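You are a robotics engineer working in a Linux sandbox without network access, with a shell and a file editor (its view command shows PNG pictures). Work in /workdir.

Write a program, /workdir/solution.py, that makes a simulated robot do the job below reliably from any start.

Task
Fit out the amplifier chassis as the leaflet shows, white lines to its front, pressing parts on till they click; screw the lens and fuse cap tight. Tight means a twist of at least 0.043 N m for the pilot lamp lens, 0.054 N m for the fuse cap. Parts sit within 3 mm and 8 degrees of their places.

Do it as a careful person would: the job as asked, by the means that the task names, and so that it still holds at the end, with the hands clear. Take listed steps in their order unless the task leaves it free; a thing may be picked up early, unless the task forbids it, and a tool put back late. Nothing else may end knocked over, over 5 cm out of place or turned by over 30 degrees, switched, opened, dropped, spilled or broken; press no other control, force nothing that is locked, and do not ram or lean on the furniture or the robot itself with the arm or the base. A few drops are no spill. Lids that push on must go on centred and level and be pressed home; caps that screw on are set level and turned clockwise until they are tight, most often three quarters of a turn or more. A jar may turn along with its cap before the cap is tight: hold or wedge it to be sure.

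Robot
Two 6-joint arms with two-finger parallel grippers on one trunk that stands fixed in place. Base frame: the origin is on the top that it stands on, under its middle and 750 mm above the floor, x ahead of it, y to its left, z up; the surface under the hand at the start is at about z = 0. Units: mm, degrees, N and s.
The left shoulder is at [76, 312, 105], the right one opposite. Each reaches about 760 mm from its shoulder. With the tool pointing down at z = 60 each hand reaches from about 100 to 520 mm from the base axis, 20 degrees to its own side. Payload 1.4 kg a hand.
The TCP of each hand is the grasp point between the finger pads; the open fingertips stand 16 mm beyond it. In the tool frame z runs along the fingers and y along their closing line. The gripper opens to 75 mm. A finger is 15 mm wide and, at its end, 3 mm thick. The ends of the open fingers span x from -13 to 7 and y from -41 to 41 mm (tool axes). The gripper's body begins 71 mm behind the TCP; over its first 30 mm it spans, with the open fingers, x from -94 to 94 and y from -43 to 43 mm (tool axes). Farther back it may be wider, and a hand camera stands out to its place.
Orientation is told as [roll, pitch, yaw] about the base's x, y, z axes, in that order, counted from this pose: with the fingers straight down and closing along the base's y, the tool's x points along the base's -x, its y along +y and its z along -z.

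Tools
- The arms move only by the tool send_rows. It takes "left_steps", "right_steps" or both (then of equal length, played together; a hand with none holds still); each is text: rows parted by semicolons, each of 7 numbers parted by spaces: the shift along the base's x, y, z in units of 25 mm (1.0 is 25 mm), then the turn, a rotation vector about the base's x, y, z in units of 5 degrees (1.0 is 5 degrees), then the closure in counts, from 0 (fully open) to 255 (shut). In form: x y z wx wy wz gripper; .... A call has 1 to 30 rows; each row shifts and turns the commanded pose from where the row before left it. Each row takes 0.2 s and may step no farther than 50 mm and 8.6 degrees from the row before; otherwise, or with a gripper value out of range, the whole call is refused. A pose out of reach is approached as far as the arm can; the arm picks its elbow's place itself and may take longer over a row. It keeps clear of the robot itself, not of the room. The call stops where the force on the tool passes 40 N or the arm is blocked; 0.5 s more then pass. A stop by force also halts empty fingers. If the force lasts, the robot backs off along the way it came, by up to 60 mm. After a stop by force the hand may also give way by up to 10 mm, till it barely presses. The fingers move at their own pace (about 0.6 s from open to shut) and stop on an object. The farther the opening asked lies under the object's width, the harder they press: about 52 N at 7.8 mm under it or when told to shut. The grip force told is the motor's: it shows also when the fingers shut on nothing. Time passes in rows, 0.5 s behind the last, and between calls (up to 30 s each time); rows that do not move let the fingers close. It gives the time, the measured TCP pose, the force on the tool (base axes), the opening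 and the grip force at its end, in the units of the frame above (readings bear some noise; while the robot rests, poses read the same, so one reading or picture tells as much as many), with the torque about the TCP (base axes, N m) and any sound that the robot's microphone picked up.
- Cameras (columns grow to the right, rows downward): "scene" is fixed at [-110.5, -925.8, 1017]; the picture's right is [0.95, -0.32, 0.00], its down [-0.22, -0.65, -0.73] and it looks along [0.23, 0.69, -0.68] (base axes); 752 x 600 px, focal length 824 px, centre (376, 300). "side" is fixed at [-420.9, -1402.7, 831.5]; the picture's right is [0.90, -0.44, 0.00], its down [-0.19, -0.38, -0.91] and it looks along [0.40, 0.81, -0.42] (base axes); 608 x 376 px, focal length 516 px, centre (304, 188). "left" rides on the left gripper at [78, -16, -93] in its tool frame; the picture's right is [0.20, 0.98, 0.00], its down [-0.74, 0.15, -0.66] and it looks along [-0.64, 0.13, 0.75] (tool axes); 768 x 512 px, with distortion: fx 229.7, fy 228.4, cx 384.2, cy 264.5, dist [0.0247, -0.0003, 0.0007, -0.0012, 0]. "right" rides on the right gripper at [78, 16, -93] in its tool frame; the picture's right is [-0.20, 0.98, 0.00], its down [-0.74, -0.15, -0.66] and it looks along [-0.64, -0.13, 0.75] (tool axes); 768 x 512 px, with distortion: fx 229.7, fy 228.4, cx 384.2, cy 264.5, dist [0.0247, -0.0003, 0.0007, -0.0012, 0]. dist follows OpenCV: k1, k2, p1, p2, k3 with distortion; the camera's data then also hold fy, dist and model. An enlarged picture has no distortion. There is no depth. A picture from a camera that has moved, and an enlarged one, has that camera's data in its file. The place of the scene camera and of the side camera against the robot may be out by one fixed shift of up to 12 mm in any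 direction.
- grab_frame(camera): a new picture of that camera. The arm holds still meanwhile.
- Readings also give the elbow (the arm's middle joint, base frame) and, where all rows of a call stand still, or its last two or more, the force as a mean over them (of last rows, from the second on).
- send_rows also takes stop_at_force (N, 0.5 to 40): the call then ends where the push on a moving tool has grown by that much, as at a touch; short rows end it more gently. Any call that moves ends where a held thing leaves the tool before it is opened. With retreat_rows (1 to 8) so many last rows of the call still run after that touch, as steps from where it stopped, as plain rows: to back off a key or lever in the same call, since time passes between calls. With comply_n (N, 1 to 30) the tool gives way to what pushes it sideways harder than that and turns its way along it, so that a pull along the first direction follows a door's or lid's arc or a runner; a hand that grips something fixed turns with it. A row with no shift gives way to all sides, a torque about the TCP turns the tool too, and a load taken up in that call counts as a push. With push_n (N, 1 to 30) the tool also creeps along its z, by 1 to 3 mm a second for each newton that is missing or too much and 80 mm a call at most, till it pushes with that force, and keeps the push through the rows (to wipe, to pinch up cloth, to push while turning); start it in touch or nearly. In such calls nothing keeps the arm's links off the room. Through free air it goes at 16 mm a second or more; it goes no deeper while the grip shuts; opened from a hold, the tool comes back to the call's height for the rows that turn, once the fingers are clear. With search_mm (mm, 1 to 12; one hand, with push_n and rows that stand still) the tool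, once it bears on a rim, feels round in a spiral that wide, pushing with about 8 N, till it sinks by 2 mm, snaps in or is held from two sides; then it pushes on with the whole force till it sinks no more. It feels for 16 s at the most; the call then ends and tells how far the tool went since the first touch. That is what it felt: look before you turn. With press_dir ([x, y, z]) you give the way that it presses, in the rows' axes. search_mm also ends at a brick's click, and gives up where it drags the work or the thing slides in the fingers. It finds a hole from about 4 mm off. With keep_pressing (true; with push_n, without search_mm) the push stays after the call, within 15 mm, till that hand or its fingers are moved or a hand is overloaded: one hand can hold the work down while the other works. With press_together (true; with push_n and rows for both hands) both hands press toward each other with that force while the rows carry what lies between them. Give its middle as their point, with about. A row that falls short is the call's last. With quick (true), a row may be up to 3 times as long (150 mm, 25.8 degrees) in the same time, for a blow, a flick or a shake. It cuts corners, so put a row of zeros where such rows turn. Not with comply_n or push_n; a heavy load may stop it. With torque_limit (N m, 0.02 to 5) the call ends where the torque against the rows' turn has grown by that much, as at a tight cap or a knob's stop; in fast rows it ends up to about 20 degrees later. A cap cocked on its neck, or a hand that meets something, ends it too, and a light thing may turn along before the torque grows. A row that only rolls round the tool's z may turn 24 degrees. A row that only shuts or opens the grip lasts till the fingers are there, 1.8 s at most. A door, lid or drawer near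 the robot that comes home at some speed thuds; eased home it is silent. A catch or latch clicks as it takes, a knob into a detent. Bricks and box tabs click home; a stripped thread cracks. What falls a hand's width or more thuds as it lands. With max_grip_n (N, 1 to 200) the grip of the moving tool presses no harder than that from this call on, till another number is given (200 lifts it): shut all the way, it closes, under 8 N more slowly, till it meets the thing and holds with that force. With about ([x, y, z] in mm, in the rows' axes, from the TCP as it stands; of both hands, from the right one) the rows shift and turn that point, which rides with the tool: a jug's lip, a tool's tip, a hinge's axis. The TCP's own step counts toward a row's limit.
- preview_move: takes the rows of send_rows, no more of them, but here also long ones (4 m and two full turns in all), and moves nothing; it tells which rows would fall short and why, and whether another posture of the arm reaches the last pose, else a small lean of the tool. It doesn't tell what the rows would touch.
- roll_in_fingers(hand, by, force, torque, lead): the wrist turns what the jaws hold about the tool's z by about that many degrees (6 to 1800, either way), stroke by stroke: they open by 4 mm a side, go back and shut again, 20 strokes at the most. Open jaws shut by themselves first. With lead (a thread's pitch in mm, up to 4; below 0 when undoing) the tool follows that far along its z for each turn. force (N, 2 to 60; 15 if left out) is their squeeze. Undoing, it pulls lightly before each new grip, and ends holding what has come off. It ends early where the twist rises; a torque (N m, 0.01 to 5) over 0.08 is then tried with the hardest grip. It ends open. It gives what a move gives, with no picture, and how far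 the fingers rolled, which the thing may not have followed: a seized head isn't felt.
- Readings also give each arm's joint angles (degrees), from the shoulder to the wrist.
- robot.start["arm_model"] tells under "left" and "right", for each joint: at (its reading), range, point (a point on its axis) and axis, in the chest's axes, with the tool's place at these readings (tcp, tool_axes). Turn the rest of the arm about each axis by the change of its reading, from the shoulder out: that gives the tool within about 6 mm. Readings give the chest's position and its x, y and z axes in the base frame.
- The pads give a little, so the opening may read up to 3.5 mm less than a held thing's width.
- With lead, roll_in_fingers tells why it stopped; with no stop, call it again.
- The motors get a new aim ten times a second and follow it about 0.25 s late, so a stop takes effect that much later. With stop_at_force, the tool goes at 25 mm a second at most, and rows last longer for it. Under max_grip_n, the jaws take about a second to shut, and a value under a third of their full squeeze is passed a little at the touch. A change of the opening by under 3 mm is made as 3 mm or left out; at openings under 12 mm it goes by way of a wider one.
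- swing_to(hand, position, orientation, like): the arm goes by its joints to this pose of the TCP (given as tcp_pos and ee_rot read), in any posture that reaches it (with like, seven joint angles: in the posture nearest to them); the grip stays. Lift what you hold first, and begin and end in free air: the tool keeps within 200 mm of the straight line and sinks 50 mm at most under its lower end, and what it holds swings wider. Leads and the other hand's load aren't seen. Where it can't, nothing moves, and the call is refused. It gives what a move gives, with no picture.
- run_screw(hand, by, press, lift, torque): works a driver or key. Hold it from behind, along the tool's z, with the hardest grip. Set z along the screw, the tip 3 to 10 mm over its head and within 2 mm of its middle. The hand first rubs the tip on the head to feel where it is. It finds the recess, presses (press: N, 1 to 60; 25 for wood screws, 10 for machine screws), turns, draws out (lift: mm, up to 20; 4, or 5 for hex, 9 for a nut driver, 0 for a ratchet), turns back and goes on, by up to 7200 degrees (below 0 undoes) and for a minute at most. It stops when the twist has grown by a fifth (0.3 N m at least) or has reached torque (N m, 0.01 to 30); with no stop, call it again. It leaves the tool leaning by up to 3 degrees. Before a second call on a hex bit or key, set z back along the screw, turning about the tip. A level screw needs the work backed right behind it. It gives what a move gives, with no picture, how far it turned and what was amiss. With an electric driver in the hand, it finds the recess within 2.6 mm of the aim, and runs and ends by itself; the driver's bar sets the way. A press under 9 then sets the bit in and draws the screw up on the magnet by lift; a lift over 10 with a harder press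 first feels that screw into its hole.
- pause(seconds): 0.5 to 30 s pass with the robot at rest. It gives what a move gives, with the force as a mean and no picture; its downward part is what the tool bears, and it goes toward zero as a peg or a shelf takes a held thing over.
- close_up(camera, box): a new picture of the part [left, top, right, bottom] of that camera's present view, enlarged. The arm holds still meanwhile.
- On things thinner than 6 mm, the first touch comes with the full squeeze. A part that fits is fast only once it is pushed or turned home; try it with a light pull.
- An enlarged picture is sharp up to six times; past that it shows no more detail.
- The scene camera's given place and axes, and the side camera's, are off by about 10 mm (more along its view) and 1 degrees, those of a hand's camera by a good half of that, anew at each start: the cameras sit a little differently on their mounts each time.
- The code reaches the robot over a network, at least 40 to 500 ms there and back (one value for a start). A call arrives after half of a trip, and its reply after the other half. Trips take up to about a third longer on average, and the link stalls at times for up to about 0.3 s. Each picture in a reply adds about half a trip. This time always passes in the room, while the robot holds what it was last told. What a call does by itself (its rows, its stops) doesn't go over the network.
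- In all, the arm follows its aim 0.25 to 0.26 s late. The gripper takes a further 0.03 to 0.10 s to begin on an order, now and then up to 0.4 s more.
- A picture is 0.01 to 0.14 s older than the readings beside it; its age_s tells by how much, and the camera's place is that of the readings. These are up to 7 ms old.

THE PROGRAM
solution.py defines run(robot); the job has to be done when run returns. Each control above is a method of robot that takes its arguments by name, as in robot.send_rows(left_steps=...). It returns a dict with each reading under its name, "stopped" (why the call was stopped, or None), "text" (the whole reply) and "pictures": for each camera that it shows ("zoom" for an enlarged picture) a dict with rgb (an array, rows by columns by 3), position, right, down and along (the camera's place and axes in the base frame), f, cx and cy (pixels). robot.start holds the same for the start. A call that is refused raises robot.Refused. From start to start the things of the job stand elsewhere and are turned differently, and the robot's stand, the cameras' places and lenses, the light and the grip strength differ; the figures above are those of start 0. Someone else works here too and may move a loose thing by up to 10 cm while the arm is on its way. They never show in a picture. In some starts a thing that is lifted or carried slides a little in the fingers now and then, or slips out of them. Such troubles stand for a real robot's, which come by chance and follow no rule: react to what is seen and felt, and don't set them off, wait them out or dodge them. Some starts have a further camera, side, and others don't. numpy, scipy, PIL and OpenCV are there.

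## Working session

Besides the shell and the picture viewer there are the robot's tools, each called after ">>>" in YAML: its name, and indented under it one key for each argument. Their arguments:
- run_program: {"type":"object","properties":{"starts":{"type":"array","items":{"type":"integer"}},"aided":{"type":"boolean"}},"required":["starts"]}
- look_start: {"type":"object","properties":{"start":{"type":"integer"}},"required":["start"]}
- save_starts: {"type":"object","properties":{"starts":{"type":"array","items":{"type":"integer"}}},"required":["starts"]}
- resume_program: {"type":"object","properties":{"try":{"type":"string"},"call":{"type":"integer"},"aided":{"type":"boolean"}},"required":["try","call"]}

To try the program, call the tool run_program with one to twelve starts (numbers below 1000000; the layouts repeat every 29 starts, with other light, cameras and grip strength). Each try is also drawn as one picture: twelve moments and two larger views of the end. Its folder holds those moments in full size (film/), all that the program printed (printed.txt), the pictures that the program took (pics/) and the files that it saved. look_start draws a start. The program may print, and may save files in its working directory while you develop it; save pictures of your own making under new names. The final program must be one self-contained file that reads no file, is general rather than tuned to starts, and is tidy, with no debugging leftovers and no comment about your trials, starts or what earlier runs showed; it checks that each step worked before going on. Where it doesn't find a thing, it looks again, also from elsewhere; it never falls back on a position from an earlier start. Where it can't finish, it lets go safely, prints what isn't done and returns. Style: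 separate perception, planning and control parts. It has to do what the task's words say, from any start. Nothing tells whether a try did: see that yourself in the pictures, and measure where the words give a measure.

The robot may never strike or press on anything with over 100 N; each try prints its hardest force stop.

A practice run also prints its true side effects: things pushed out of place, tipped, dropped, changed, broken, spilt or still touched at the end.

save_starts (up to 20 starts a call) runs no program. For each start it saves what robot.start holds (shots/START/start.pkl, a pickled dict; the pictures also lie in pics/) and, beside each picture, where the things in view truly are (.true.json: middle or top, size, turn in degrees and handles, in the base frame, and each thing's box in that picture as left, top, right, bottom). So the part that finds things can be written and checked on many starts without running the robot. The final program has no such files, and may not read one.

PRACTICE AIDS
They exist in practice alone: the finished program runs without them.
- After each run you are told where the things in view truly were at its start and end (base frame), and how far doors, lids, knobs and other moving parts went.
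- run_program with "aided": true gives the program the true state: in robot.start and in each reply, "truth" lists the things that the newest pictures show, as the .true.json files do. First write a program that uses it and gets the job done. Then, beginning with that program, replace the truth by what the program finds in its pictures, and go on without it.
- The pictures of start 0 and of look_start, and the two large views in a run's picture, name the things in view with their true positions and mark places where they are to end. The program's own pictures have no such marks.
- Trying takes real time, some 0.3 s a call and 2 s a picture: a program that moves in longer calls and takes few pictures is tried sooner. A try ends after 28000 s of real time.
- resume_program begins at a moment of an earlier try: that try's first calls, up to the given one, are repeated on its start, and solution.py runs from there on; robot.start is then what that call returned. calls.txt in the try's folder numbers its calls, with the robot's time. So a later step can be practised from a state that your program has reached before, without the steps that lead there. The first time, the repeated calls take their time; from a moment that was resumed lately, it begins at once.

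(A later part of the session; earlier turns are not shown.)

```bash
cd /workdir; cat dev/st2.py; cat l.sh; cat src/a2_bench.py
```

```text
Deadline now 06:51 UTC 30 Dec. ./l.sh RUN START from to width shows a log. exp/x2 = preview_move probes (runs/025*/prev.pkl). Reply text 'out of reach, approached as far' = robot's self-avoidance
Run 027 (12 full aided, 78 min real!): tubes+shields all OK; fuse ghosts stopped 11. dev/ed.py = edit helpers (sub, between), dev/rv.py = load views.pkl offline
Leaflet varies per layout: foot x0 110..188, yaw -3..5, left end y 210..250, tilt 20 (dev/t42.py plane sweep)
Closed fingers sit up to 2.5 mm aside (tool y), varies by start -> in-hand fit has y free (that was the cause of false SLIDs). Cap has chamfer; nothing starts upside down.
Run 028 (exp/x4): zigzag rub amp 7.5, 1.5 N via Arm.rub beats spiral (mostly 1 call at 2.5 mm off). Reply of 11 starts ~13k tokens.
import re,sys,glob,collections
R=collections.defaultdict(list)
for f in sorted(glob.glob(f'/workdir/runs/{sys.argv[1]}_start*/log.txt')):
    n=0; kind=None; err=''
    for l in open(f):
        m=re.search(r'SEAT .*?(power tube|rectifier|capacitor|preamp tube|shield|fuse cap|fuse|lens|knob) cpu',l)
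        if m: kind=m[1]
        m=re.search(r'inhand.*err \[(.*?)\]',l)
        if m: err=m[1]; n=0
        if 'glide 26' in l: n+=1
        m=re.search(r'slip_past (\w+)',l)
        if m: R[kind].append(str(n)+('' if m[1]=='True' else 'F')); n=0
for k,v in R.items(): print(k,' '.join(v))
#!/bin/sh
# ./l.sh RUN START [from] [to] [width]
grep -v "joints allow a turn" runs/$1_start$2/log.txt | grep -v "^ *[0-9]* *[0-9]*      [a-z]* .* sc[0-9]*$" | cut -c1-${5:-170} | sed -n "${3:-1},${4:-9999}p"


# ======================================================================================
# The workplace. All places are in the bench frame: its origin is on the table under the
# middle of the chassis, x points to the chassis's back, y to its left and z up. Where the
# bench stands against the robot is found anew at each start.
# ======================================================================================

MAT_TOP, CHASSIS_TOP = 9.0, 59.0
MAT = (-125.0, 92.0, -456.0, 456.0)
CHASSIS = (-85.0, 85.0, -200.0, 200.0)
STRIP = (-83.4, -37.6, -197.0, 197.0)
BIG_RACK, BIG_RACK_TOP = (52.0, 92.0, 228.0, 449.0), 24.6
SMALL_RACK, SMALL_RACK_TOP = (-4.8, 27.2, 232.0, 372.0), 21.2
BIG_HOLES = [vec(72.1, 251.0 + 58.0 * i, BIG_RACK_TOP) for i in range(4)]
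SMALL_HOLES = [vec(11.2, 252.0 + 50.0 * i, SMALL_RACK_TOP) for i in range(3)]
FUSE_STAND = vec(-42.0, 247.0, 21.0)
OCTAL_SOCKETS = [vec(51, 140, 73), vec(51, 78, 73), vec(51, 16, 73), vec(-5, -4, 73)]
NOVAL_SOCKETS = [vec(-3, 165, 67.2), vec(-3, 113, 67.2), vec(-3, 61, 67.2)]
SHAFTS = [vec(-59, 165 - 48 * i, 72) for i in range(5)]
PILOT_STUD = vec(-59, -95, 68)
FUSE_HOLDER = vec(-59, -160, 79)
LEAFLET_GUESS = vec(150, 20, 0)
LEAFLET_PICTURES = [[(-57.5, 22), (-57.5, 80), (-194.5, 80), (-194.5, 22)], [(87.5, 46), (71, 80), (-38, 57), (-22, 19)],
                    [(196.5, 40), (183.5, 67), (105.5, 50), (116.5, 22)]]


class Solid:
    """A box or, if round, a cylinder along its z; T is the pose of its middle."""

    def __init__(self, T, half, round=False, material="other"):
        self.T, self.half, self.round, self.material = T, vec(*half), round, material


def block(outline, top, bottom=-50.0, material="other"):
    x0, x1, y0, y1 = outline
    middle = ((x0 + x1) / 2, (y0 + y1) / 2, (top + bottom) / 2)
    return Solid(pose(p=middle), ((x1 - x0) / 2, (y1 - y0) / 2, (top - bottom) / 2), False, material)


def rod(a, b, radius):
    return Solid(pose(frame_on_axis(b - a), (a + b) / 2), (radius, radius, norm(b - a) / 2), True)


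def post(top, radius):
    return rod(top * (1, 1, 0), top, radius)


def floors():
    """The table, and the board with the mat on it."""
    return [block((-900, 900, -1200, 1200), 0.0, material="table"), block(MAT, MAT_TOP, material="mat"),
            block(np.add(MAT, (-3, 3, -3, 3)), MAT_TOP - 1.5, material="wood")]


def fixtures():
    solids = [block(CHASSIS, CHASSIS_TOP, material="steel"), block(STRIP, CHASSIS_TOP + 0.3, material="strip"),
              block(BIG_RACK, BIG_RACK_TOP, material="wood"), block(SMALL_RACK, SMALL_RACK_TOP, material="wood"),
              block(FUSE_STAND[[0, 0, 1, 1]] + (-12, 12, -12, 12), FUSE_STAND[2], material="wood"),
              block((14, 72, -100, -40), 110.0), block((5, 80, -192, -110), 128.0),
              post(PILOT_STUD, 6.0), post(FUSE_HOLDER, 6.7)]
    solids += [post(p, 16.3) for p in OCTAL_SOCKETS] + [post(p, 10.6) for p in NOVAL_SOCKETS]
    return solids + [post(p, 3.2) for p in SHAFTS]


def fixture_balls():
    """Balls (x, y, z, radius) that cover the round fixtures, which could be taken for parts."""
    posts = [solid for solid in fixtures() if solid.round]
    return np.array([(*s.T[:2, 3], z, s.half[0] + 1) for s in posts for z in np.linspace(CHASSIS_TOP + 3, 2 * s.half[2], 3)])


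def leaflet_pose(x, y, turn):
    """The leaflet leans back behind the chassis; its origin is the middle of its lower edge."""
    return pose(rot(EZ * turn) @ rot(EY * 20), (x, y, 0))


def leaflet_solid(T=None):
    """The room that the leaflet takes up at a pose or, as long as that is not known, anywhere that it may stand."""
    if T is None:
        return Solid(leaflet_pose(105, 20, 0) @ pose(p=(70, 0, 150)), (70, 240, 170))
    return Solid(T @ pose(p=(30, 0, 150)), (37, 217, 167))


def furniture():
    return [block((141, 190, 395, 475), 40.0, 33.0), block((186, 330, 374, 491), 90.0),  # label printer, its tray
            block((205, 330, 268, 348), 120.0),  # stapler
            block((56, 122, 527, 720), 28.0), block((118, 330, 527, 720), 52.0),  # scale
            block((-74, 40, 544, 700), 80.0),  # carton
            block((100, 215, -402, -227), 42.0), block((215, 330, -402, -227), 70.0),  # calculator
            block((118, 330, -700, -445), 32.0),  # tray
            block((330, 500, -900, 900), 900.0)]  # wall


class Room:
    """A set of solids that tells distances and lines of sight."""

    def __init__(self, solids):
        self.solids = list(solids)
        self.into = np.array([inv(s.T) for s in self.solids])
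        self.R = self.into[:, :3, :3].transpose(2, 1, 0).reshape(3, -1)
        self.p = self.into[:, :3, 3].T
        self.half = np.array([s.half for s in self.solids]).T
        self.round = np.array([s.round for s in self.solids])

    def _local(self, points):
        return (points @ self.R).reshape(len(points), 3, -1) + self.p

    @staticmethod
    def _distance(local, half, round):
        """Signed distances of points, given in their solids' own axes along the second dimension."""
        c = np.abs(local)
        x = np.where(round, np.hypot(c[:, 0], c[:, 1]), c[:, 0]) - half[0]
        y = np.where(round, x, c[:, 1] - half[1])
        z = c[:, 2] - half[2]
        outside = np.maximum(x, 0) ** 2 + np.maximum(y, 0) ** 2 * ~round + np.maximum(z, 0) ** 2
        return np.sqrt(outside) + np.minimum(np.maximum(np.maximum(x, y), z), 0)

    def distances(self, points):
        """The signed distance of each point (rows) from each solid (columns)."""
        return self._distance(self._local(points), self.half, self.round)

    def least_distance(self, poses, groups, enough):
        """For each pose of a body made of groups of balls, its distance from the room, if less than enough."""
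        middles = groups[..., :3].mean(1)
        sizes = (np.linalg.norm(groups[..., :3] - middles[:, None], axis=-1) + groups[..., 3]).max(1)
        least = np.full(len(poses), float(enough))
        for first in range(0, len(poses), 200):
            T = poses[first:first + 200]
            rough = self.distances((middles @ T[:, :3, :3].transpose(0, 2, 1) + T[:, None, :3, 3]).reshape(-1, 3))
            n, group, solid = np.nonzero(rough.reshape(len(T), len(groups), -1) < sizes[:, None] + enough)
            into = self.into[solid] @ T[n]
            local = into[:, :3, :3] @ groups[group, :, :3].transpose(0, 2, 1) + into[:, :3, 3:]
            fine = self._distance(local, self.half[:, solid, None], self.round[solid, None]) - groups[group, :, 3]
            np.minimum.at(least, first + n, fine.min(1))
        return least

    def _entries(self, starts, ways, shrink):
        """Where along each way (rows) it enters each solid (columns), taken as a box; infinite if it does not."""
        a = self._local(starts).astype(np.float32)
        d = (ways @ self.R).reshape(len(ways), 3, -1).astype(np.float32) + 1e-9
        half = np.maximum(self.half - shrink, 0.1).astype(np.float32)
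        half[:2] *= np.where(self.round, 0.9, 1.0)
        t0, t1 = (-half - a) / d, (half - a) / d
        enter, leave = np.minimum(t0, t1).max(1), np.maximum(t0, t1).min(1)
        return np.where((enter < leave) & (leave > 0), enter, np.inf)

    def hides(self, eye, points):
        """Whether a solid stands between the eye and each point."""
        return self._entries(points, eye - points, 1.0).min(1) < 1

    def cast(self, start, ways):
        """Which solid each ray from a point meets first, and how far along its way."""
        entries = np.concatenate([self._entries(start[None], ways[i:i + 2000], 0.0) for i in range(0, len(ways), 2000)])
        return entries.argmin(1), entries.min(1)
```

```bash
cd /workdir; ./l.sh 027 164 | cut -c1-200 | sed -n '/SEAT fuse holder fuse/,/SEAT shaft 2/p' | head -220
```

```text
 611  1056 SEAT fuse holder fuse cpu 106 mem 325 real 2216
 611  1056  TAKE left SEAT c6.2 [-41.9 247.1 24.9] t0 lean0 h36 gap6 tool0>0 to [-59. -160. 61.] t0
 614  1063   again #81 cam0.6 True moved 0.5 like 0.39 fuse [-41.7 247.2 24.5] t0.0 | err [ 0.6 0.2 -0.5] t0
 618  1068   grip moved [-1.7 -2. -1. ] foot[-41.7 247.2 8.5] t0.0 F[1.4 0.4 0.3] Mz-0.02 gap5.0 g55 aim[1. 1. 1.7]
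 619  1070   taken True foot[-42.8 244.4 30.4] t0.6 F[0.8 0.3 -0.9] Mz-0.02 gap5.0 g55 aim[0.9 1.4 3.1]
 623  1079   inhand #82 cam0.2  by [-0.2 0.4 0.2] like 0.12 fuse [ -58.5 -157.5 103.4] t0.2 | err [-0.2 -0.5 -0.6] t1
 628  1086     glide 1 foot[-58.6 -160.8 73.1] t0.2 F[-0.4 0.3 0.3] Mz0.06 gap5.0 g55 aim[-0.4 0.7 -1.1]
 628  1086   slip_past True
 629  1087     glide 1 foot[-59. -161.5 62.1] t0.4 F[1.4 -0.3 0.5] Mz-0.02 gap5.0 g55 aim[0.1 1.3 -1.1]
 630  1088     glide 1 foot[-58.6 -161.4 61.4] t0.4 F[-0.1 -0.4 4.9] Mz-0.02 gap5.0 g55 aim[-0.4 1.2 -4.4]
 631  1089     glide 1 foot[-58.3 -160.3 61.6] t0.4 F[-0.6 0. -0.5] Mz-0.01 gap5.0 g55 aim[-0.8 0.1 -0.5]
 631  1089   touch_down None
 632  1090   release foot[-58.3 -160.3 61.6] t0.4 F[-0.6 0. -0.5] Mz-0.01 gap5.0 g55 aim[-0.8 0.1 -0.5] moved [-0.6 -0.7 -0.2]
 635  1092   onseat #83 cam0.4 True like 0.18 fuse [ -59. -160. 77.] t0.0 | err [0.3 0. 2. ] t0
 635  1092 SEAT pilot lamp pilot lamp lens cpu 109 mem 325 real 2293
 635  1092  TAKE left SEAT c22.9 [69.9 -272.7 17.4] t0 lean0 h18 gap19 tool0>0 to [-59. -95. 59.5] t0
 639  1102   again #84 unplaced cam0.0 True moved 1.1 like 0.76 pilot lam [ 68.9 -272.6 17.1] t0.0 | err [ 0.2 -0.6 0.1] t0
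 643  1108   grip moved [-0.1 0.1 -0.1] foot[68.9 -272.6 9.6] t0.0 F[1.1 -0.5 0.9] Mz-0.02 gap17.8 g16 aim[0.8 -1. 0.5]
 644  1110   taken True foot[68.2 -269.4 30. ] t0.3 F[-1.9 2.8 -0.4] Mz-0.02 gap17.8 g16 aim[-0.2 -2.2 4.6]
 644  1110   sweep (96, -4)
 645  1115    travel off 5.2/1.0 5s [-54.7 3. 108. 71.1 2.2 18.8] [-54. 3.5 108.7 70.6 3. 19.3]
 647  1115   inhand #85 cam0.7  by [0.5 0.4 -0.2] like 0.40 pilot lam [-59.6 -96.3 86.5] t0.8 | err [ 0.7 -0.3 -1.5] t1
 649  1118     glide 1 foot[-58.5 -95.5 61.7] t0.2 F[-0.1 1.2 1.1] Mz-0.05 gap17.8 g15 aim[-0.5 0.6 -0.7]
 650  1124     glide 26 foot[-58.4 -95.4 61.5] t0.2 F[0. -0.9 8.5] Mz-0.02 gap17.8 g16 aim[-0.6 0.5 -6.8]
 650  1124   slip_past True
 650  1124   sweep (4, -96)
 651  1129   twist 96 got 96 False foot[-57.5 -96. 61.4] t0.8 F[-1. 1.3 2.8] Mz-0.01 gap17.8 g16 aim[-1.2 1.1 -4.2]
 653  1131   release foot[-58. -96.1 61.6] t0.7 F[0.1 1.8 -1.2] Mz-0.02 gap17.8 g16 aim[-0.8 1.2 -0.3] moved [-0. 0.1 -0.4]
 655  1136   grip moved [0.3 0.4 -1. ] foot[-59. -95. 61.2] t0.0 F[-0.1 -1.1 0.3] Mz-0.01 gap18.0 g14 aim[0.1 0. 0.4]
 656  1140   twist 96 got 96 False foot[-58. -96.2 60.3] t0.6 F[-0.1 -0.7 2.6] Mz0.01 gap17.8 g15 aim[-0.9 1.8 -3. ]
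 658  1143   release foot[-58.1 -95.6 60.5] t0.5 F[0.5 0.2 0.3] Mz0.01 gap17.8 g16 aim[-0.9 1.2 0.8] moved [-0. 1.3 -0.1]
 661  1149   grip moved [-0.5 0.9 -0.1] foot[-59. -95. 61.] t0.0 F[0. 0.1 -0.6] Mz0.02 gap18.2 g14 aim[-0.2 -0.7 0.4]
 662  1153   twist 96 got 96 False foot[-57.6 -95.5 60.3] t0.6 F[0.6 -1. 3.1] Mz0.01 gap18.2 g15 aim[-1.8 0.9 -3.2]
 664  1155   release foot[-58.1 -95.3 60.5] t0.5 F[-0.5 0.8 0.7] Mz-0.02 gap18.2 g14 aim[-1.4 0.7 0.6] moved [-0. 1.1 -0.1]
 667  1161     settle 1.0/0.3 > 2.4/0.1 in 2
 668  1162   grip moved [-0.1 -0. -0.1] foot[-59. -95. 60.7] t0.0 F[0.5 0.6 -0.5] Mz0.03 gap18.0 g16 aim[0.9 -1.2 2.1]
 669  1167   twist 96 got 95 False foot[-57.7 -95.4 60.3] t0.9 F[0.1 -1.5 2.4] Mz0.02 gap17.8 g15 aim[-2.6 0.5 -1.7]
 671  1169   release foot[-58.2 -95.3 60.5] t1.0 F[1.2 -0.8 -0.5] Mz-0.01 gap17.8 g15 aim[-2.1 0.4 2.1] moved [-2. 0.5 0.4]
 675  1176   grip moved [0.3 -0.2 -0.1] foot[-59. -95. 60.5] t0.0 F[-0.9 0.5 1. ] Mz0.01 gap18.0 g14 aim[0. -0.5 0.2]
 676  1180   twist 96 got 96 False foot[-57.4 -95.2 60.1] t0.3 F[0. 2.2 1.2] Mz0.02 gap18.0 g15 aim[-2.1 0.6 -1.7]
 678  1183   release foot[-57.5 -95.1 60.2] t0.3 F[-0.5 0.7 0.1] Mz0.01 gap18.0 g14 aim[-2. 0.5 0.2] moved [-0.2 -0.1 -0.1]
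 680  1188   grip moved [0.4 1.1 -0.9] foot[-59. -95. 60.2] t0.0 F[-0.2 -0.8 0.6] Mz-0.02 gap18.2 g14 aim[-0.2 -0.7 0.3]
 681  1192   twist 96 got 95 False foot[-57.7 -95.3 59.6] t0.5 F[0.3 -1.5 2.7] Mz0.04 gap18.0 g16 aim[-1.7 0.7 -1.4]
 683  1194   release foot[-57.9 -95.4 59.7] t0.4 F[-0.2 -0.8 0.4] Mz0.02 gap18.0 g16 aim[-1.7 0.7 0.5] moved [0.2 -0. -0.1]
 686  1200   grip moved [-0.2 0.5 -0.6] foot[-59. -95. 59.9] t0.0 F[-0.2 0.8 0.3] Mz-0.03 gap17.8 g14 aim[0.2 -0.6 1.4]
 687  1207   twist 96 got 96 False foot[-58. -95.7 59.6] t0.3 F[0.4 -0.5 2. ] Mz0.03 gap17.8 g14 aim[-1.5 1.2 -0.5]
 689  1209   release foot[-57.9 -95.6 59.6] t0.2 F[0.3 -0.4 -0.3] Mz0.02 gap17.8 g14 aim[-1.8 0.9 1.5] moved [-0.1 0.2 0. ]
 691  1214   grip moved [0.1 1.2 -0.6] foot[-59. -95. 59.7] t0.0 F[-1.5 -0.1 1. ] Mz-0.04 gap18.2 g14 aim[0.2 -1.6 0.6]
 692  1218   twist 96 got 96 False foot[-58.3 -96. 59.1] t0.9 F[0.2 -1.2 1.9] Mz0.01 gap18.2 g14 aim[-2. 1.1 -1.1]
 694  1220   release foot[-58.7 -95.6 59.2] t0.8 F[2. -0.6 0.1] Mz0.02 gap18.2 g14 aim[-1.7 0.7 0.9] moved [-1. 0.8 -0.3]
 696  1226   grip moved [0.5 0.3 -0.6] foot[-59. -95. 59.5] t0.0 F[2.3 -1.1 0.8] Mz-0.01 gap18.0 g16 aim[0. 0.2 0.8]
 697  1230   twist 96 got 96 False foot[-57.4 -95.2 59.3] t0.5 F[0.1 -0.8 1.9] Mz0.04 gap18.0 g16 aim[-1.3 0.9 -0.9]
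 699  1232   release foot[-57.6 -95.2 59.4] t0.4 F[1. -0.9 0.3] Mz-0.03 gap18.0 g16 aim[-1.3 0.8 1. ] moved [-0.3 0. -0.1]
 703  1240   grip moved [0. -0.4 -0.1] foot[-59. -95. 59.5] t0.0 F[0.6 0.5 -0.2] Mz0.03 gap17.8 g16 aim[-0.1 0.1 0.7]
 704  1244   twist 96 got 96 False foot[-57.7 -95.3 59.2] t0.1 F[0.4 -0.8 1.4] Mz0.01 gap17.8 g15 aim[-1.2 1. -1. ]
 706  1246   release foot[-58. -95.3 59.2] t0.1 F[1.3 -0.5 0. ] Mz-0.03 gap17.8 g16 aim[-1. 0.8 1. ] moved [0.1 0.1 0. ]
 709  1251     settle 2.5/0.5 > 1.3/0.4 in 2
 710  1253   grip moved [-0.1 -0.9 -0.3] foot[-59. -95. 59.5] t0.0 F[1.5 -0.7 -0.7] Mz-0.05 gap18.0 g16 aim[0.1 -0. 1.1]
 711  1259   twist 96 got 96 False foot[-57.4 -95.3 59.6] t0.6 F[0.8 -2.4 0.5] Mz0.00 gap18.0 g16 aim[-1.8 0.7 -1. ]
 713  1261   release foot[-57.5 -95. 59.7] t0.6 F[0.8 -1.7 -0.5] Mz0.02 gap18.0 g16 aim[-1.7 0.4 0.9] moved [-0.5 1. 0.1]
 716  1267   grip moved [0.1 0.9 -0.8] foot[-59. -95. 59.5] t0.0 F[-0.5 -0.4 0. ] Mz0.01 gap18.2 g14 aim[-0.1 -0.6 1.1]
 717  1271    > stopped in row 8 (left hand): the torque grew by the amount asked; the commanded pose is now the measured one
 718  1272   twist 96 got 37 True foot[-59.1 -96.8 59.5] t0.6 F[0.3 0.2 0.1] Mz-0.06 gap17.8 g14 aim[-0.1 -0. -0. ]
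 719  1273    > stopped in row 3 (left hand): the torque grew by the amount asked; the commanded pose is now the measured one
 720  1275   twist 60 got 5 True foot[-59. -95.9 59.5] t0.4 F[0.5 0.8 -0.9] Mz-0.03 gap17.8 g15 aim[0. 0. -0.1]
 722  1277   release foot[-59.6 -95.7 59.5] t0.2 F[1. 0.2 0.3] Mz-0.02 gap17.8 g14 aim[-0.2 0.4 1. ] moved [0.1 -0.2 -0.1]
 725  1278   onseat #86 cam0.4 True like 0.64 pilot lam [-59. -95. 67.] t0.0 | err [0.3 0. 0. ] t0
 725  1278 SEAT fuse holder fuse cap cpu 112 mem 325 real 2893
 725  1278  TAKE left SEAT c5.6 [-112.1 -119. 21.3] t0 lean0 h28 gap21 tool0>0 to [-59. -160. 70.5] t0
 726  1283    get_clear left [0. -0.8 15.7]
 729  1287   again #87 cam0.6 True moved 2.0 like 0.94 fuse cap [-112.3 -119.7 19.5] t0.0 | err [ 0. -0.7 -2.5] t0
 733  1292   grip moved [-0.2 0.9 -1.1] foot[-112.3 -119.7 7. ] t0.0 F[-0.7 -0.2 0.1] Mz-0.02 gap20.0 g32 aim[-0.1 -0.9 1.6]
 734  1294   taken True foot[-112.8 -117.2 28.6] t1.0 F[0. 0.4 -0.6] Mz0.00 gap20.0 g32 aim[-0.1 -1.8 3.3]
 734  1294   sweep (120, -12)
 737  1300   inhand #88 cam0.8  by [0.7 0.4 0.1] like 0.95 fuse cap [ -59.3 -159.9 111.8] t0.3 | err [ 1. -0.9 -2.2] t1
 740  1305     glide 1 foot[-58.5 -160.1 76.6] t0.2 F[1. 0.8 4.7] Mz-0.02 gap19.8 g32 aim[-0.5 0.2 -4.6]
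 741  1311     glide 26 foot[-59.2 -160.3 76.7] t0.3 F[1.3 -1.8 6.2] Mz0.02 gap19.8 g32 aim[0.2 0.2 -7.1]
 742  1317     glide 26 foot[-59.6 -160.4 76.5] t0.1 F[1.6 -1.7 8.3] Mz-0.02 gap19.8 g32 aim[0.7 0.5 -6.9]
 743  1324     glide 26 foot[-59.6 -160. 76.7] t0.3 F[-0.7 -0.7 5.5] Mz-0.02 gap19.8 g32 aim[0.5 0.1 -7.1]
 744  1330     glide 26 foot[-59.1 -161. 76.8] t0.1 F[-0.2 -1.1 5.5] Mz-0.02 gap19.8 g32 aim[0.1 0.9 -7.1]
 745  1336     glide 26 foot[-59.4 -159.9 76.7] t0.1 F[0.6 -1.2 4.7] Mz-0.02 gap19.8 g32 aim[0.3 -0.2 -7. ]
 746  1342     glide 26 foot[-59. -159.7 76.6] t0.1 F[0.8 1.1 6.6] Mz-0.02 gap19.8 g32 aim[-0. -0.4 -7. ]
 746  1342   slip_past False
 747  1344     glide 1 foot[-58.7 -160.1 82.9] t0.3 F[-0.1 0.1 0.1] Mz0.02 gap19.8 g32 aim[-0.4 0.2 1.7]
 747  1344   is_stuck False
 749  1348    get_clear left [0.6 -1.1 20.2]
 752  1349   inhand #89 cam0.6  by [-0.2 0.8 -0.5] like 1.05 fuse cap [ -59.1 -159.7 109.2] t0.3 | err [ 1.2 -1.7 -2.8] t0
 754  1353     glide 1 foot[-58.3 -159.9 76. ] t0.7 F[0.3 -0.5 3.5] Mz0.00 gap19.8 g32 aim[-0.6 -0.4 -4. ]
 755  1359     glide 26 foot[-59. -160. 76.] t1.0 F[0.3 -0.4 4.4] Mz0.01 gap19.8 g32 aim[0.3 -0.4 -6.9]
 756  1365     glide 26 foot[-60.1 -159. 76. ] t0.5 F[0. -1.3 6.5] Mz0.00 gap19.8 g31 aim[1.2 -1.2 -6.9]
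 757  1372     glide 26 foot[-59.4 -159.7 76. ] t0.7 F[0.4 -1.3 6.3] Mz0.01 gap19.8 g32 aim[0.6 -0.4 -7. ]
 758  1378     glide 26 foot[-57.7 -161.2 72.4] t0.9 F[2.3 -1.9 4.9] Mz-0.01 gap19.8 g32 aim[-1. 0.9 -3.3]
 758  1378   slip_past True
 758  1378   sweep (108, -128)
 759  1383   twist 126 got 126 False foot[-59. -162. 71.8] t0.6 F[0.2 -1.1 2.8] Mz0.01 gap19.8 g32 aim[-0.1 1.8 -3.9]
 761  1386   release foot[-59.1 -161.7 71.9] t0.5 F[0. 0.5 -0.7] Mz-0.03 gap19.8 g32 aim[0. 1.5 -0. ] moved [-0.3 0.8 -0.3]
 764  1395   grip moved [-0.1 0. 0. ] foot[-59. -160. 71.9] t0.0 F[-0.1 0.4 0. ] Mz0.02 gap20.0 g32 aim[0.5 -0.1 -0.8]
 766  1405   twist 234 got 234 False foot[-59.8 -161. 70.7] t0.8 F[0.7 -1. 2.2] Mz0.06 gap20.0 g32 aim[0.5 1.8 -4.6]
 768  1408   release foot[-60.5 -160.9 70.7] t0.7 F[-0.1 -0.2 -0.1] Mz0.01 gap20.0 g32 aim[1.1 1.7 -0.6] moved [-0.5 0.5 -1. ]
 771  1417   grip moved [-0.6 0.4 -0.5] foot[-59. -160. 70.9] t0.0 F[0.2 -0.4 0.1] Mz-0.01 gap19.8 g31 aim[0.4 -0.5 1. ]
 773  1429   twist 234 got 234 False foot[-60.1 -160.9 70.3] t0.6 F[0.3 -2.1 1.8] Mz0.05 gap19.5 g31 aim[1.1 1.9 -0.7]
 775  1431   release foot[-60.2 -160.6 70.3] t0.4 F[0. -1.3 -0.5] Mz0.04 gap19.5 g31 aim[1.2 1.6 1.3] moved [-0.5 1.7 -0.1]
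 779  1441   grip moved [0.2 0.1 -0. ] foot[-59. -160. 70.5] t0.0 F[0.6 0.6 -0.9] Mz0.00 gap20.0 g32 aim[0. -0.1 0.5]
 781  1451   twist 234 got 234 False foot[-58.8 -160.5 69.7] t0.3 F[1.6 -0.3 -0.1] Mz0.05 gap20.0 g32 aim[-0.2 1.6 -0.7]
 783  1453   release foot[-59. -160.7 70. ] t0.2 F[1.6 -2.7 0.9] Mz0.04 gap20.0 g32 aim[-0.1 1.8 1. ] moved [-0.3 2. 0.3]
 786  1462   grip moved [-0.9 0.8 -0.1] foot[-59. -160. 70.5] t0.0 F[-0.2 1.3 0.8] Mz0.04 gap19.8 g31 aim[0.4 -0.3 0.2]
 788  1472   twist 234 got 234 False foot[-59.9 -160.7 69.8] t0.4 F[-0.8 0.4 0.1] Mz0.07 gap19.8 g32 aim[0.8 1.7 -1.1]
 790  1474   release foot[-59.9 -160.5 69.8] t0.3 F[-1. 0.1 -0.7] Mz-0.04 gap19.8 g31 aim[0.7 1.6 0.9] moved [0.2 0.4 -0.4]
 795  1485   grip moved [-0.1 -0.3 0.9] foot[-59. -160. 70.5] t0.0 F[0.4 0.5 1.2] Mz-0.03 gap20.0 g31 aim[0.8 0.1 -0.7]
 796  1486    > stopped in row 3 (left hand): the torque grew by the amount asked; the commanded pose is now the measured one
 797  1488   twist 234 got 13 True foot[-57.9 -160.2 70.2] t0.5 F[-0.3 -1. 1.1] Mz0.03 gap20.0 g31 aim[0. 0.1 -0. ]
 798  1489    > stopped in row 3 (left hand): the torque grew by the amount asked; the commanded pose is now the measured one
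 799  1490   twist 222 got 4 True foot[-58.4 -160.5 70.1] t0.5 F[0.1 0. 0.8] Mz-0.02 gap20.0 g32 aim[-0. 0. 0.]
 801  1493   release foot[-58.7 -160.7 70. ] t0.3 F[0.6 1.6 0.8] Mz0.03 gap20.0 g32 aim[0.9 0.1 -0.2] moved [0.4 -0. 0.1]
 804  1494   onseat #90 cam0.2 True like 0.94 fuse cap [ -59. -160. 83.] t0.0 | err [0.3 0. 0. ] t0
 804  1494 SEAT shaft 1 red knob cpu 118 mem 325 real 3669
 804  1494  TAKE left SEAT c10.8 [17.6 -247.6 19. ] t0 lean12 h21 gap19 tool12>12 to [-59. 165. 61.] t0
 807  1502   again #91 unplaced cam0.0 False moved 0.0 like -0.50 red knob [ 17.6 -247.6 19. ] t0.0 l-159
 807  1502  SEARCH red knob [17.6 -247.6 19. ]
 812  1515  searched True ['red knob [ -72.8 -280.5 18.7] t0.0 l-68? | err [ 0.5 -0.5 0.7] t0 dl113']
 812  1515   taken False 
 812  1515  TAKE left SEAT c6.8 [-72.8 -280.5 18.7] t0 lean0 h22 gap19 tool0>0 to [-59. 165. 61.] t0
 817  1529   again #93 cam0.3 True moved 0.6 like 0.88 red knob [ -73.2 -280.5 18.2] t0.0 l178 | err [ 0.1 -0.5 0.2] t0 dl-1
 817  1529   taken False 
 817  1529  TAKE left SEAT c11.3 [-73.2 -280.5 18.2] t0 lean12 h21 gap19 tool12>12 to [-59. 165. 61.] t0
 820  1535   again #94 cam0.7 True moved 1.4 like 0.84 red knob [ -72.2 -281. 17.3] t0.0 l177 | err [ 1.1 -1. -0.7] t0 dl-2
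 824  1541   grip moved [0.1 -0.3 1.6] foot[-72.2 -281. 8. ] t0.0 F[0.3 -0.9 -0.2] Mz-0.01 gap17.8 g55 aim[-0.6 -0.4 -1.1]
 825  1543   taken True foot[-71.9 -277.6 26. ] t0.8 F[-0.6 1. -0.3] Mz-0.01 gap17.8 g56 aim[0.2 -2.8 7. ]
 826  1546    get_clear left [-0.8 0.4 4.4]
 830  1556   inhand #95 cam0.4  by [1.3 -1.2 0.7] like 0.58 red knob [-57.2 163.4 91.1] t0.2 l178 | err [ 0.1 -2.6 -1.9] t1 dl-4
 833  1560     glide 1 foot[-58.9 165.5 71.4] t0.2 F[0.2 0.7 10.3] Mz-0.02 gap18.0 g55 aim[-0.1 -0.5 -6.4]
 834  1566     glide 26 foot[-58.3 165.6 71.6] t0.5 F[0.3 0.9 7.1] Mz0.00 gap18.0 g55 aim[-0.5 -0.5 -7.2]
 835  1572     glide 26 foot[-58.5 164.1 64.9] t0.3 F[0.3 0.2 1.2] Mz0.01 gap18.0 g55 aim[-0.4 0.8 -0.4]
 835  1572   slip_past True
 836  1574   press 12 foot[-58.7 163.4 61. ] t0.4 F[0.3 -0.2 7.8] Mz0.01 gap18.0 g55 aim[-6.6 -1.2 -8. ] 
 837  1575    > heard: snap
 837  1575   press 20 foot[-59. 163.3 58.2] t0.5 F[1.6 -2.8 18.4] Mz0.07 gap18.0 g55 aim[-11.2 -3.3 -16.7] CLICK
 839  1578   release foot[-58.6 163.4 60. ] t0.3 F[0.4 -1.8 0.2] Mz0.07 gap18.0 g55 aim[-0.4 1.5 1. ] moved [-0.2 0.6 0.2]
 842  1579   onseat #96 cam0.6 True like 0.69 red knob [-59. 165. 70.3] t0.0 l-174 | err [ 0.3 0. -0.7] t0 dl3
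 842  1579 SEAT shaft 2 black knob cpu 126 mem 325 real 3860
```

```bash
cd /workdir; cat dev/rv.py; cat dev/ih.py; ./l.sh 027 164 | cut -c1-200 | sed -n '/SEAT shaft 2/,$p' | grep -v "glide" | head -90
```

```text
exec(open('/workdir/dev/lib.py').read())
KN={k.name:k for k in KINDS}
def rundir(r,s): return f'/workdir/runs/{r:03d}_start{s}'
@functools.lru_cache(maxsize=2)
def load(r,s):
    f=open(rundir(r,s)+'/views.pkl','rb'); V={}
    while True:
        try: d=pickle.load(f)
        except (EOFError,pickle.UnpicklingError): break
        if d['tag']=='result': V[d['n']]['result']=Part(KN[d['kind']],d['T'])
        else: d['start']=s; V[d['n']]=d
    return V
def parts_of(d):
    P=[]
    for n,T,l,f in d['parts']:
        p=Part(KN[n],T); p.line_seen,p.fitted=l,f; P.append(p)
    return P
def scan_from(d,without='same'):
    v=thaw(d); P=parts_of(d); w=d['without'] if without=='same' else without
    fy=300*(1 if d['arm']=='left' else -1)-CY[d['start']%29]
    room=Room(floors()+fixtures()+furniture()+[leaflet_solid(leaflet_pose(150,20,0)),block((-251,-147,fy-118,fy+118),35),post(vec(-199,fy,130),58)]+[so for i,p in enumerate(P) if i!=w and not (callable(w) and w(p)) for so in p.solids()])
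    return Scan(v,room,norm(v.eye-d['target']))
def truths(d): return [dict(t,p=vec(*t['centre'])-(259.0,CY[d['start']%29],0)) for t in d['truth'] if 'centre' in t]
def label(im,s,c=(0,255,255)): cv2.putText(im,str(s),(2,12),0,0.42,c); return im
def sheet(ims,cols,path):
    h,w=ims[0].shape[:2]; ims=[cv2.resize(i,(w,h)) for i in ims]; ims+= [np.zeros_like(ims[0])]*(-len(ims)%cols)
    cv2.imwrite(path,np.vstack([np.hstack(ims[i:i+cols]) for i in range(0,len(ims),cols)]))
R27=[147,148,149,152,153,155,156,157,159,163,164,165]
exec(open('/workdir/dev/rv.py').read())
def inhand_cases(r=27,starts=R27):
    out=[]
    for s in starts:
        V=load(r,s)
        for l in open(rundir(r,s)+'/log.txt'):
            m=re.search(r'inhand #(\d+)(.*?) by \[(.*?)\]',l)
            if not m: continue
            d=V[int(m[1])]; res=d['result']; P=parts_of(d); before=P[d['without']]
            ts=[t for t in truths(d) if t['name'].startswith(NAMES[res.kind])]
            t=min(ts,key=lambda t:norm(t['p']-res.middle)) if ts else None
            if t and norm(t['p']-res.middle)>30: t=None
            before.T=shifted(before.T,res.middle-vec(*map(float,m[3].split()))-before.middle)
            out.append(dict(s=s,n=int(m[1]),d=d,before=before,res=res,t=t,slid='SLID' in m[2],placed='unplaced' not in m[2]))
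    return out
 842  1579 SEAT shaft 2 black knob cpu 126 mem 325 real 3860
 842  1579  TAKE right park c23.7 [7.5 -314.5 19.9] t0 lean0 h22 gap19 tool0>0 to [-65. -260. 9.] t0
 846  1589   again #97 cam0.2 True moved 2.1 like 0.76 black kno [ 7.4 -313.9 17.9] t0.0 l-125 | err [ 0.7 0.1 -0.1] t0 dl0
 850  1594   grip moved [-0.8 -0.7 -0.7] foot[7.4 -313.9 8.6] t0.0 F[0.4 -0.6 -0.6] Mz-0.01 gap17.8 g54 aim[0.2 -0.1 0.2]
 851  1596   taken True foot[7. -314.4 30.9] t0.4 F[0.1 0.4 0.2] Mz-0.01 gap17.8 g55 aim[0. 0.4 2.7]
 855  1605   inhand #98 unplaced cam0.0  by [-0.1 1.2 0.5] like 0.84 black kno [ -62.2 -258.9 35.8] t0.2 l74 | err [ 0.1 0.1 -0.2] t0 dl-18
 858  1610   touch_down None
 860  1613   release foot[-65.6 -258.5 9.1] t0.3 F[0.1 0.6 -0.2] Mz0.02 gap17.8 g55 aim[0.7 -1.5 -0.5] moved [-1.1 -1. -1.4]
 861  1614  TAKE left SEAT c10.2 [-65.6 -258.5 18.4] t0 lean12 h21 gap19 tool12>12 to [-59. 117. 61.] t0
 865  1628   again #99 cam0.8 True moved 3.2 like 0.83 black kno [ -63.5 -260. 16.5] t0.0 l92 | err [ 1.8 -1. -1.5] t0 dl-0
 865  1628   taken False 
 865  1628  TAKE left SEAT c10.9 [-63.5 -260. 16.5] t0 lean12 h21 gap19 tool12>12 to [-59. 117. 61.] t0
 868  1631   again #100 cam0.7 True moved 1.2 like 0.84 black kno [ -63.8 -259.1 17.4] t0.0 l95 | err [ 1.5 -0.1 -0.6] t0 dl3
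 871  1636     close_in True 2 [-0.2 -2. -1.9] tcp[-67.8 -259.2 31.1] F[0.9 -1.1 -0.5] Mz-0.02 gap35.0 g0 aim[1.1 1.7 -1.9]
 872  1637   grip moved [0.9 0.6 -1.5] foot[-63.8 -259.1 8.1] t0.0 F[0.1 0.1 0.5] Mz0.01 gap17.8 g55 aim[0.1 1. -0.4]
 873  1639   taken True foot[-63.2 -259.4 29.1] t0.6 F[-0.9 0.6 0.3] Mz-0.03 gap17.8 g55 aim[-1.2 -0.4 4. ]
 874  1642    get_clear left [2.2 0.4 9.7]
 875  1645    get_clear left [0. -0.1 0.1]
 878  1653   inhand #101 cam0.6  by [-0.2 0.6 0.1] like 0.79 black kno [-58.4 115.1 90. ] t0.5 l159 | err [ 0.9 -0.9 -1. ] t2 dl-20
 882  1659   slip_past True
 883  1660   press 12 foot[-59.3 116.8 61.5] t0.2 F[-0.8 0.8 8.5] Mz-0.04 gap18.0 g55 aim[-6.1 0.8 -8.2] 
 884  1662   press 20 foot[-59.5 117.6 60. ] t0.2 F[0.6 -1.1 17.5] Mz0.03 gap18.0 g55 aim[-10.7 0.3 -17.3] 
 885  1663    > stopped in row 3 (left hand): the force on the tool passed its limit at 40 N (the readings are from after the stop); the commanded pose is now the measure
 886  1664   press 28 foot[-59.2 116.4 60.1] t0.6 F[-0.4 -1.1 1.2] Mz-0.02 gap17.8 g55 aim[0. -0.1 0. ] 
 888  1667   is_stuck False
 890  1671    get_clear left [-1.1 -3.2 19.7]
 893  1672   inhand #102 cam0.2  by [0.1 1.7 0.2] like 0.83 black kno [-57.8 117.4 90.4] t0.1 l-157 | err [-0.5 0.4 -0.6] t1 dl2
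 898  1684   slip_past True
 899  1686   press 12 foot[-58.4 118.3 61. ] t0.3 F[0.5 0.1 9.6] Mz-0.03 gap17.8 g55 aim[-8.6 -1.2 -10.5] 
 900  1687   press 20 foot[-58.5 118.6 60.2] t0.2 F[0.7 -0.7 18.4] Mz0.00 gap17.8 g55 aim[-14.3 -1.8 -18.1] 
 901  1688    > heard: snap
 901  1688   press 28 foot[-60. 118.6 57.6] t0.2 F[-0.5 -1.1 24.4] Mz0.05 gap17.8 g55 aim[-19.1 -2. -23.5] CLICK
 903  1691   release foot[-57.9 118. 60.6] t0.4 F[-1.6 0. -3.4] Mz-0.01 gap17.8 g55 aim[-1. -0.8 0.4] moved [0.2 0.1 0.3]
 906  1692   onseat #103 cam0.5 True like 0.80 black kno [-59. 117. 70.3] t0.0 l175 | err [ 0.3 0. -0.7] t0 dl-4
 906  1692 SEAT shaft 3 black knob cpu 137 mem 325 real 4150
 906  1692  TAKE left SEAT c12.4 [-38.6 -327.4 19.3] t0 lean12 h21 gap19 tool12>12 to [-59. 69. 61.] t0
 907  1697    get_clear left [-2.3 -3.5 20.3]
 910  1702   again #104 cam0.6 True moved 1.8 like 0.85 black kno [ -37.7 -327.1 17.8] t0.0 l-113 | err [ 1.6 -0.1 -0.2] t0 dl-1
 914  1708   grip moved [-0.4 -0.1 0.2] foot[-37.7 -327.1 8.5] t0.0 F[0.2 0.4 0.9] Mz0.05 gap17.8 g55 aim[0.8 -0.2 -0.6]
 915  1710   taken True foot[-37.9 -326.1 31.5] t0.5 F[-1.4 2.4 -1.3] Mz0.03 gap17.8 g56 aim[0.2 -0.7 2. ]
 918  1716   inhand #105 cam0.6  by [0.5 0.2 -0.4] like 0.81 black kno [-58.6 70.5 88. ] t0.5 l174 | err [ 0.7 -1.5 -2. ] t0 dl-7
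 920  1719   slip_past True
 921  1721   press 12 foot[-58.9 68.1 61.2] t0.4 F[0.5 0. 10.3] Mz0.00 gap17.8 g55 aim[-7.3 2.7 -7.7] 
 922  1722   press 20 foot[-59. 68. 59.6] t0.4 F[-0.8 0.6 19.1] Mz-0.03 gap17.8 g55 aim[-12.6 4.4 -17.2] 
 923  1724    > heard: snap
 923  1724   press 28 foot[-60.3 68.9 57. ] t0.7 F[-1.1 -1. 27.7] Mz-0.03 gap17.8 g55 aim[-17. 5.1 -23.4] CLICK
 925  1727   release foot[-58.8 67.6 60.2] t0.4 F[-0.8 -0.5 -1.3] Mz-0.02 gap17.8 g55 aim[-0.2 1.3 0.8] moved [0. -0. -0.]
 928  1728   onseat #106 cam0.5 True like 0.72 black kno [-59. 69. 70.3] t0.0 l-172 | err [ 0.3 0. -0.7] t0 dl2
 928  1728 SEAT shaft 4 black knob cpu 141 mem 325 real 4245
 928  1728  TAKE right park c20.5 [30.5 -389. 19.1] t0 lean0 h22 gap19 tool0>0 to [-35. -275. 9.] t0
 932  1740   again #107 cam0.2 True moved 0.8 like 0.78 black kno [ 30.9 -388.7 18.4] t0.0 l18 | err [1.2 0.3 0.4] t0 dl-2
 936  1746   grip moved [-0.1 -0.6 -1. ] foot[30.9 -388.7 9.1] t0.0 F[-1.5 -0.1 0.1] Mz-0.01 gap17.8 g55 aim[0.2 0.2 1. ]
 937  1748   taken True foot[29.2 -388.3 30.1] t0.8 F[0. -0.2 -0.9] Mz-0.01 gap17.8 g55 aim[1.4 -0.6 4. ]
 940  1752   inhand #108 cam0.2  by [-0.8 1.3 -1.2] like 0.83 black kno [ -34.6 -273.2 34.4] t0.0 l-151? | err [ 0.7 -1.2 -0.6] t0 dl-62
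 943  1757   touch_down None
 945  1760   release foot[-35.3 -274.6 8.4] t0.1 F[-0.5 -0.7 -0.7] Mz0.01 gap17.8 g55 aim[0.3 -0.5 -0.4] moved [-0.1 -0.3 -0.4]
 946  1761  TAKE left SEAT c7.2 [-35.3 -274.6 17.7] t0 lean0 h22 gap19 tool0>0 to [-59. 21. 61.] t0
 950  1771   again #109 cam0.4 True moved 0.4 like 0.79 black kno [ -35.6 -274.2 17.7] t0.0 l-90 | err [ 0.7 -1.2 -0.3] t0 dl-0
 950  1771   taken False 
 950  1771  TAKE left SEAT c7.2 [-35.6 -274.2 17.7] t0 lean0 h22 gap19 tool0>0 to [-59. 21. 61.] t0
 953  1776   again #110 cam0.3 True moved 1.2 like 0.83 black kno [ -34.9 -273.7 18.5] t0.0 l-90 | err [ 1.4 -0.7 0.5] t0 dl-0
 956  1780     close_in True 2 [0.8 1. 1.6] tcp[-36.4 -272.2 29.2] F[-1.4 1.7 -1.4] Mz-0.02 gap35.8 g0 aim[0.5 -1.2 1.6]
 957  1781   grip moved [0.3 0.2 0. ] foot[-34.9 -273.7 9.2] t0.0 F[-0.7 0.2 0.4] Mz-0.01 gap17.8 g55 aim[0.2 -1.4 1.6]
 958  1783   taken True foot[-35. -269.6 27.9] t0.7 F[0.2 -0.2 -1.5] Mz0.00 gap17.8 g55 aim[0.4 -2.6 6.3]
 961  1789   inhand #111 cam0.3  by [-0.1 -0.2 -1.4] like 0.99 black kno [-57.3 19.3 90.5] t0.5 l-180 | err [-0. -0.7 -1.5] t1 dl-1
 965  1794   slip_past True
 966  1796   press 12 foot[-59.5 19. 60.7] t0.6 F[0.3 0.2 8. ] Mz-0.03 gap17.8 g55 aim[-3.7 -2.5 -7.9] 
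 967  1797    > heard: snap
 967  1797   press 20 foot[-59.9 19.6 58.5] t0.7 F[-1.8 -1.6 20.1] Mz0.01 gap17.8 g55 aim[-6.6 -5.4 -18.4] CLICK
 969  1800   release foot[-58.7 20.5 60. ] t0.1 F[-0.7 0.8 0.1] Mz-0.02 gap17.8 g55 aim[-0.3 0.5 1. ] moved [-0.2 0.2 0. ]
 972  1801   onseat #112 cam0.5 True like 0.81 black kno [-59. 21. 70.3] t0.0 l-177 | err [ 0.3 0. -0.7] t0 dl2
 972  1801 SEAT shaft 5 red knob cpu 146 mem 325 real 4380
 972  1801  TAKE right park c20.9 [-78. -453.8 18.7] t0 lean25 h22 gap19 tool25>25 to [-35. -275. 9.] t0
 976  1812   again #113 unplaced cam0.0 True moved 0.5 like 0.87 red knob [ -78.4 -453.8 18.3] t0.0 l115
 980  1818   grip moved [0.2 0.1 -0.3] foot[-78.4 -453.8 9. ] t0.0 F[0. -1. 0.4] Mz-0.02 gap17.5 g55 aim[-0.3 0.1 0.1]
 981  1820   taken True foot[-78.9 -454.1 31.1] t0.4 F[0.4 -0.7 -0.2] Mz0.03 gap17.5 g55 aim[0.4 0.2 2.8]
 984  1823   inhand #114 cam0.6  by [-0.1 0.2 -0.3] like 0.75 red knob [ -32.3 -275.5 32.7] t0.6 l110
 987  1828   touch_down None
 989  1830   release foot[-35.2 -273.9 9. ] t0.4 F[-0.7 -0.2 -0.1] Mz0.04 gap17.5 g55 aim[0.4 -1. -0.7] moved [-0.6 -0.5 -0.5]
 990  1832  TAKE left SEAT c5.4 [-35.3 -273.9 18.3] t0 lean0 h22 gap19 tool0>0 to [-59. -27. 61.] t0
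 995  1844   again #115 cam0.3 True moved 0.9 like 0.92 red knob [ -34.9 -274. 17.6] t0.0 l109
 999  1850   grip moved [0.1 0.1 -0.4] foot[-34.9 -274. 8.3] t0.0 F[-0.2 -0.3 -0.3] Mz-0.02 gap17.5 g55 aim[0.5 0.7 -0.6]
1000  1852   taken True foot[-35.3 -273.5 28.3] t0.9 F[0.2 -0.4 -1. ] Mz0.00 gap17.5 g55 aim[0.3 -0.6 5. ]
1003  1856   inhand #116 cam0.6  by [0.4 0.3 -0.4] like 0.45 red knob [-59. -28.9 92.4] t0.6 l178
1007  1867   slip_past True
1008  1868   press 12 foot[-59. -28.1 60.5] t0.5 F[-0.4 -0.9 13.7] Mz-0.01 gap17.5 g55 aim[-0.4 -4.2 -11.8] 
1009  1870    > heard: snap
1009  1870   press 20 foot[-59.2 -28.5 59.3] t0.7 F[-1.5 -1.1 19.4] Mz0.00 gap17.5 g55 aim[-0.6 -7.1 -20.7] CLICK
1011  1873   release foot[-58.5 -27.2 60. ] t0.4 F[-0.6 -0.8 0.9] Mz-0.01 gap17.5 g55 aim[-0.5 0.1 1. ] moved [-0.5 -0.1 -0.3]
1014  1874   onseat #117 cam0.5 True like 0.58 red knob [-59. -27. 70.3] t0.0 l-177
```

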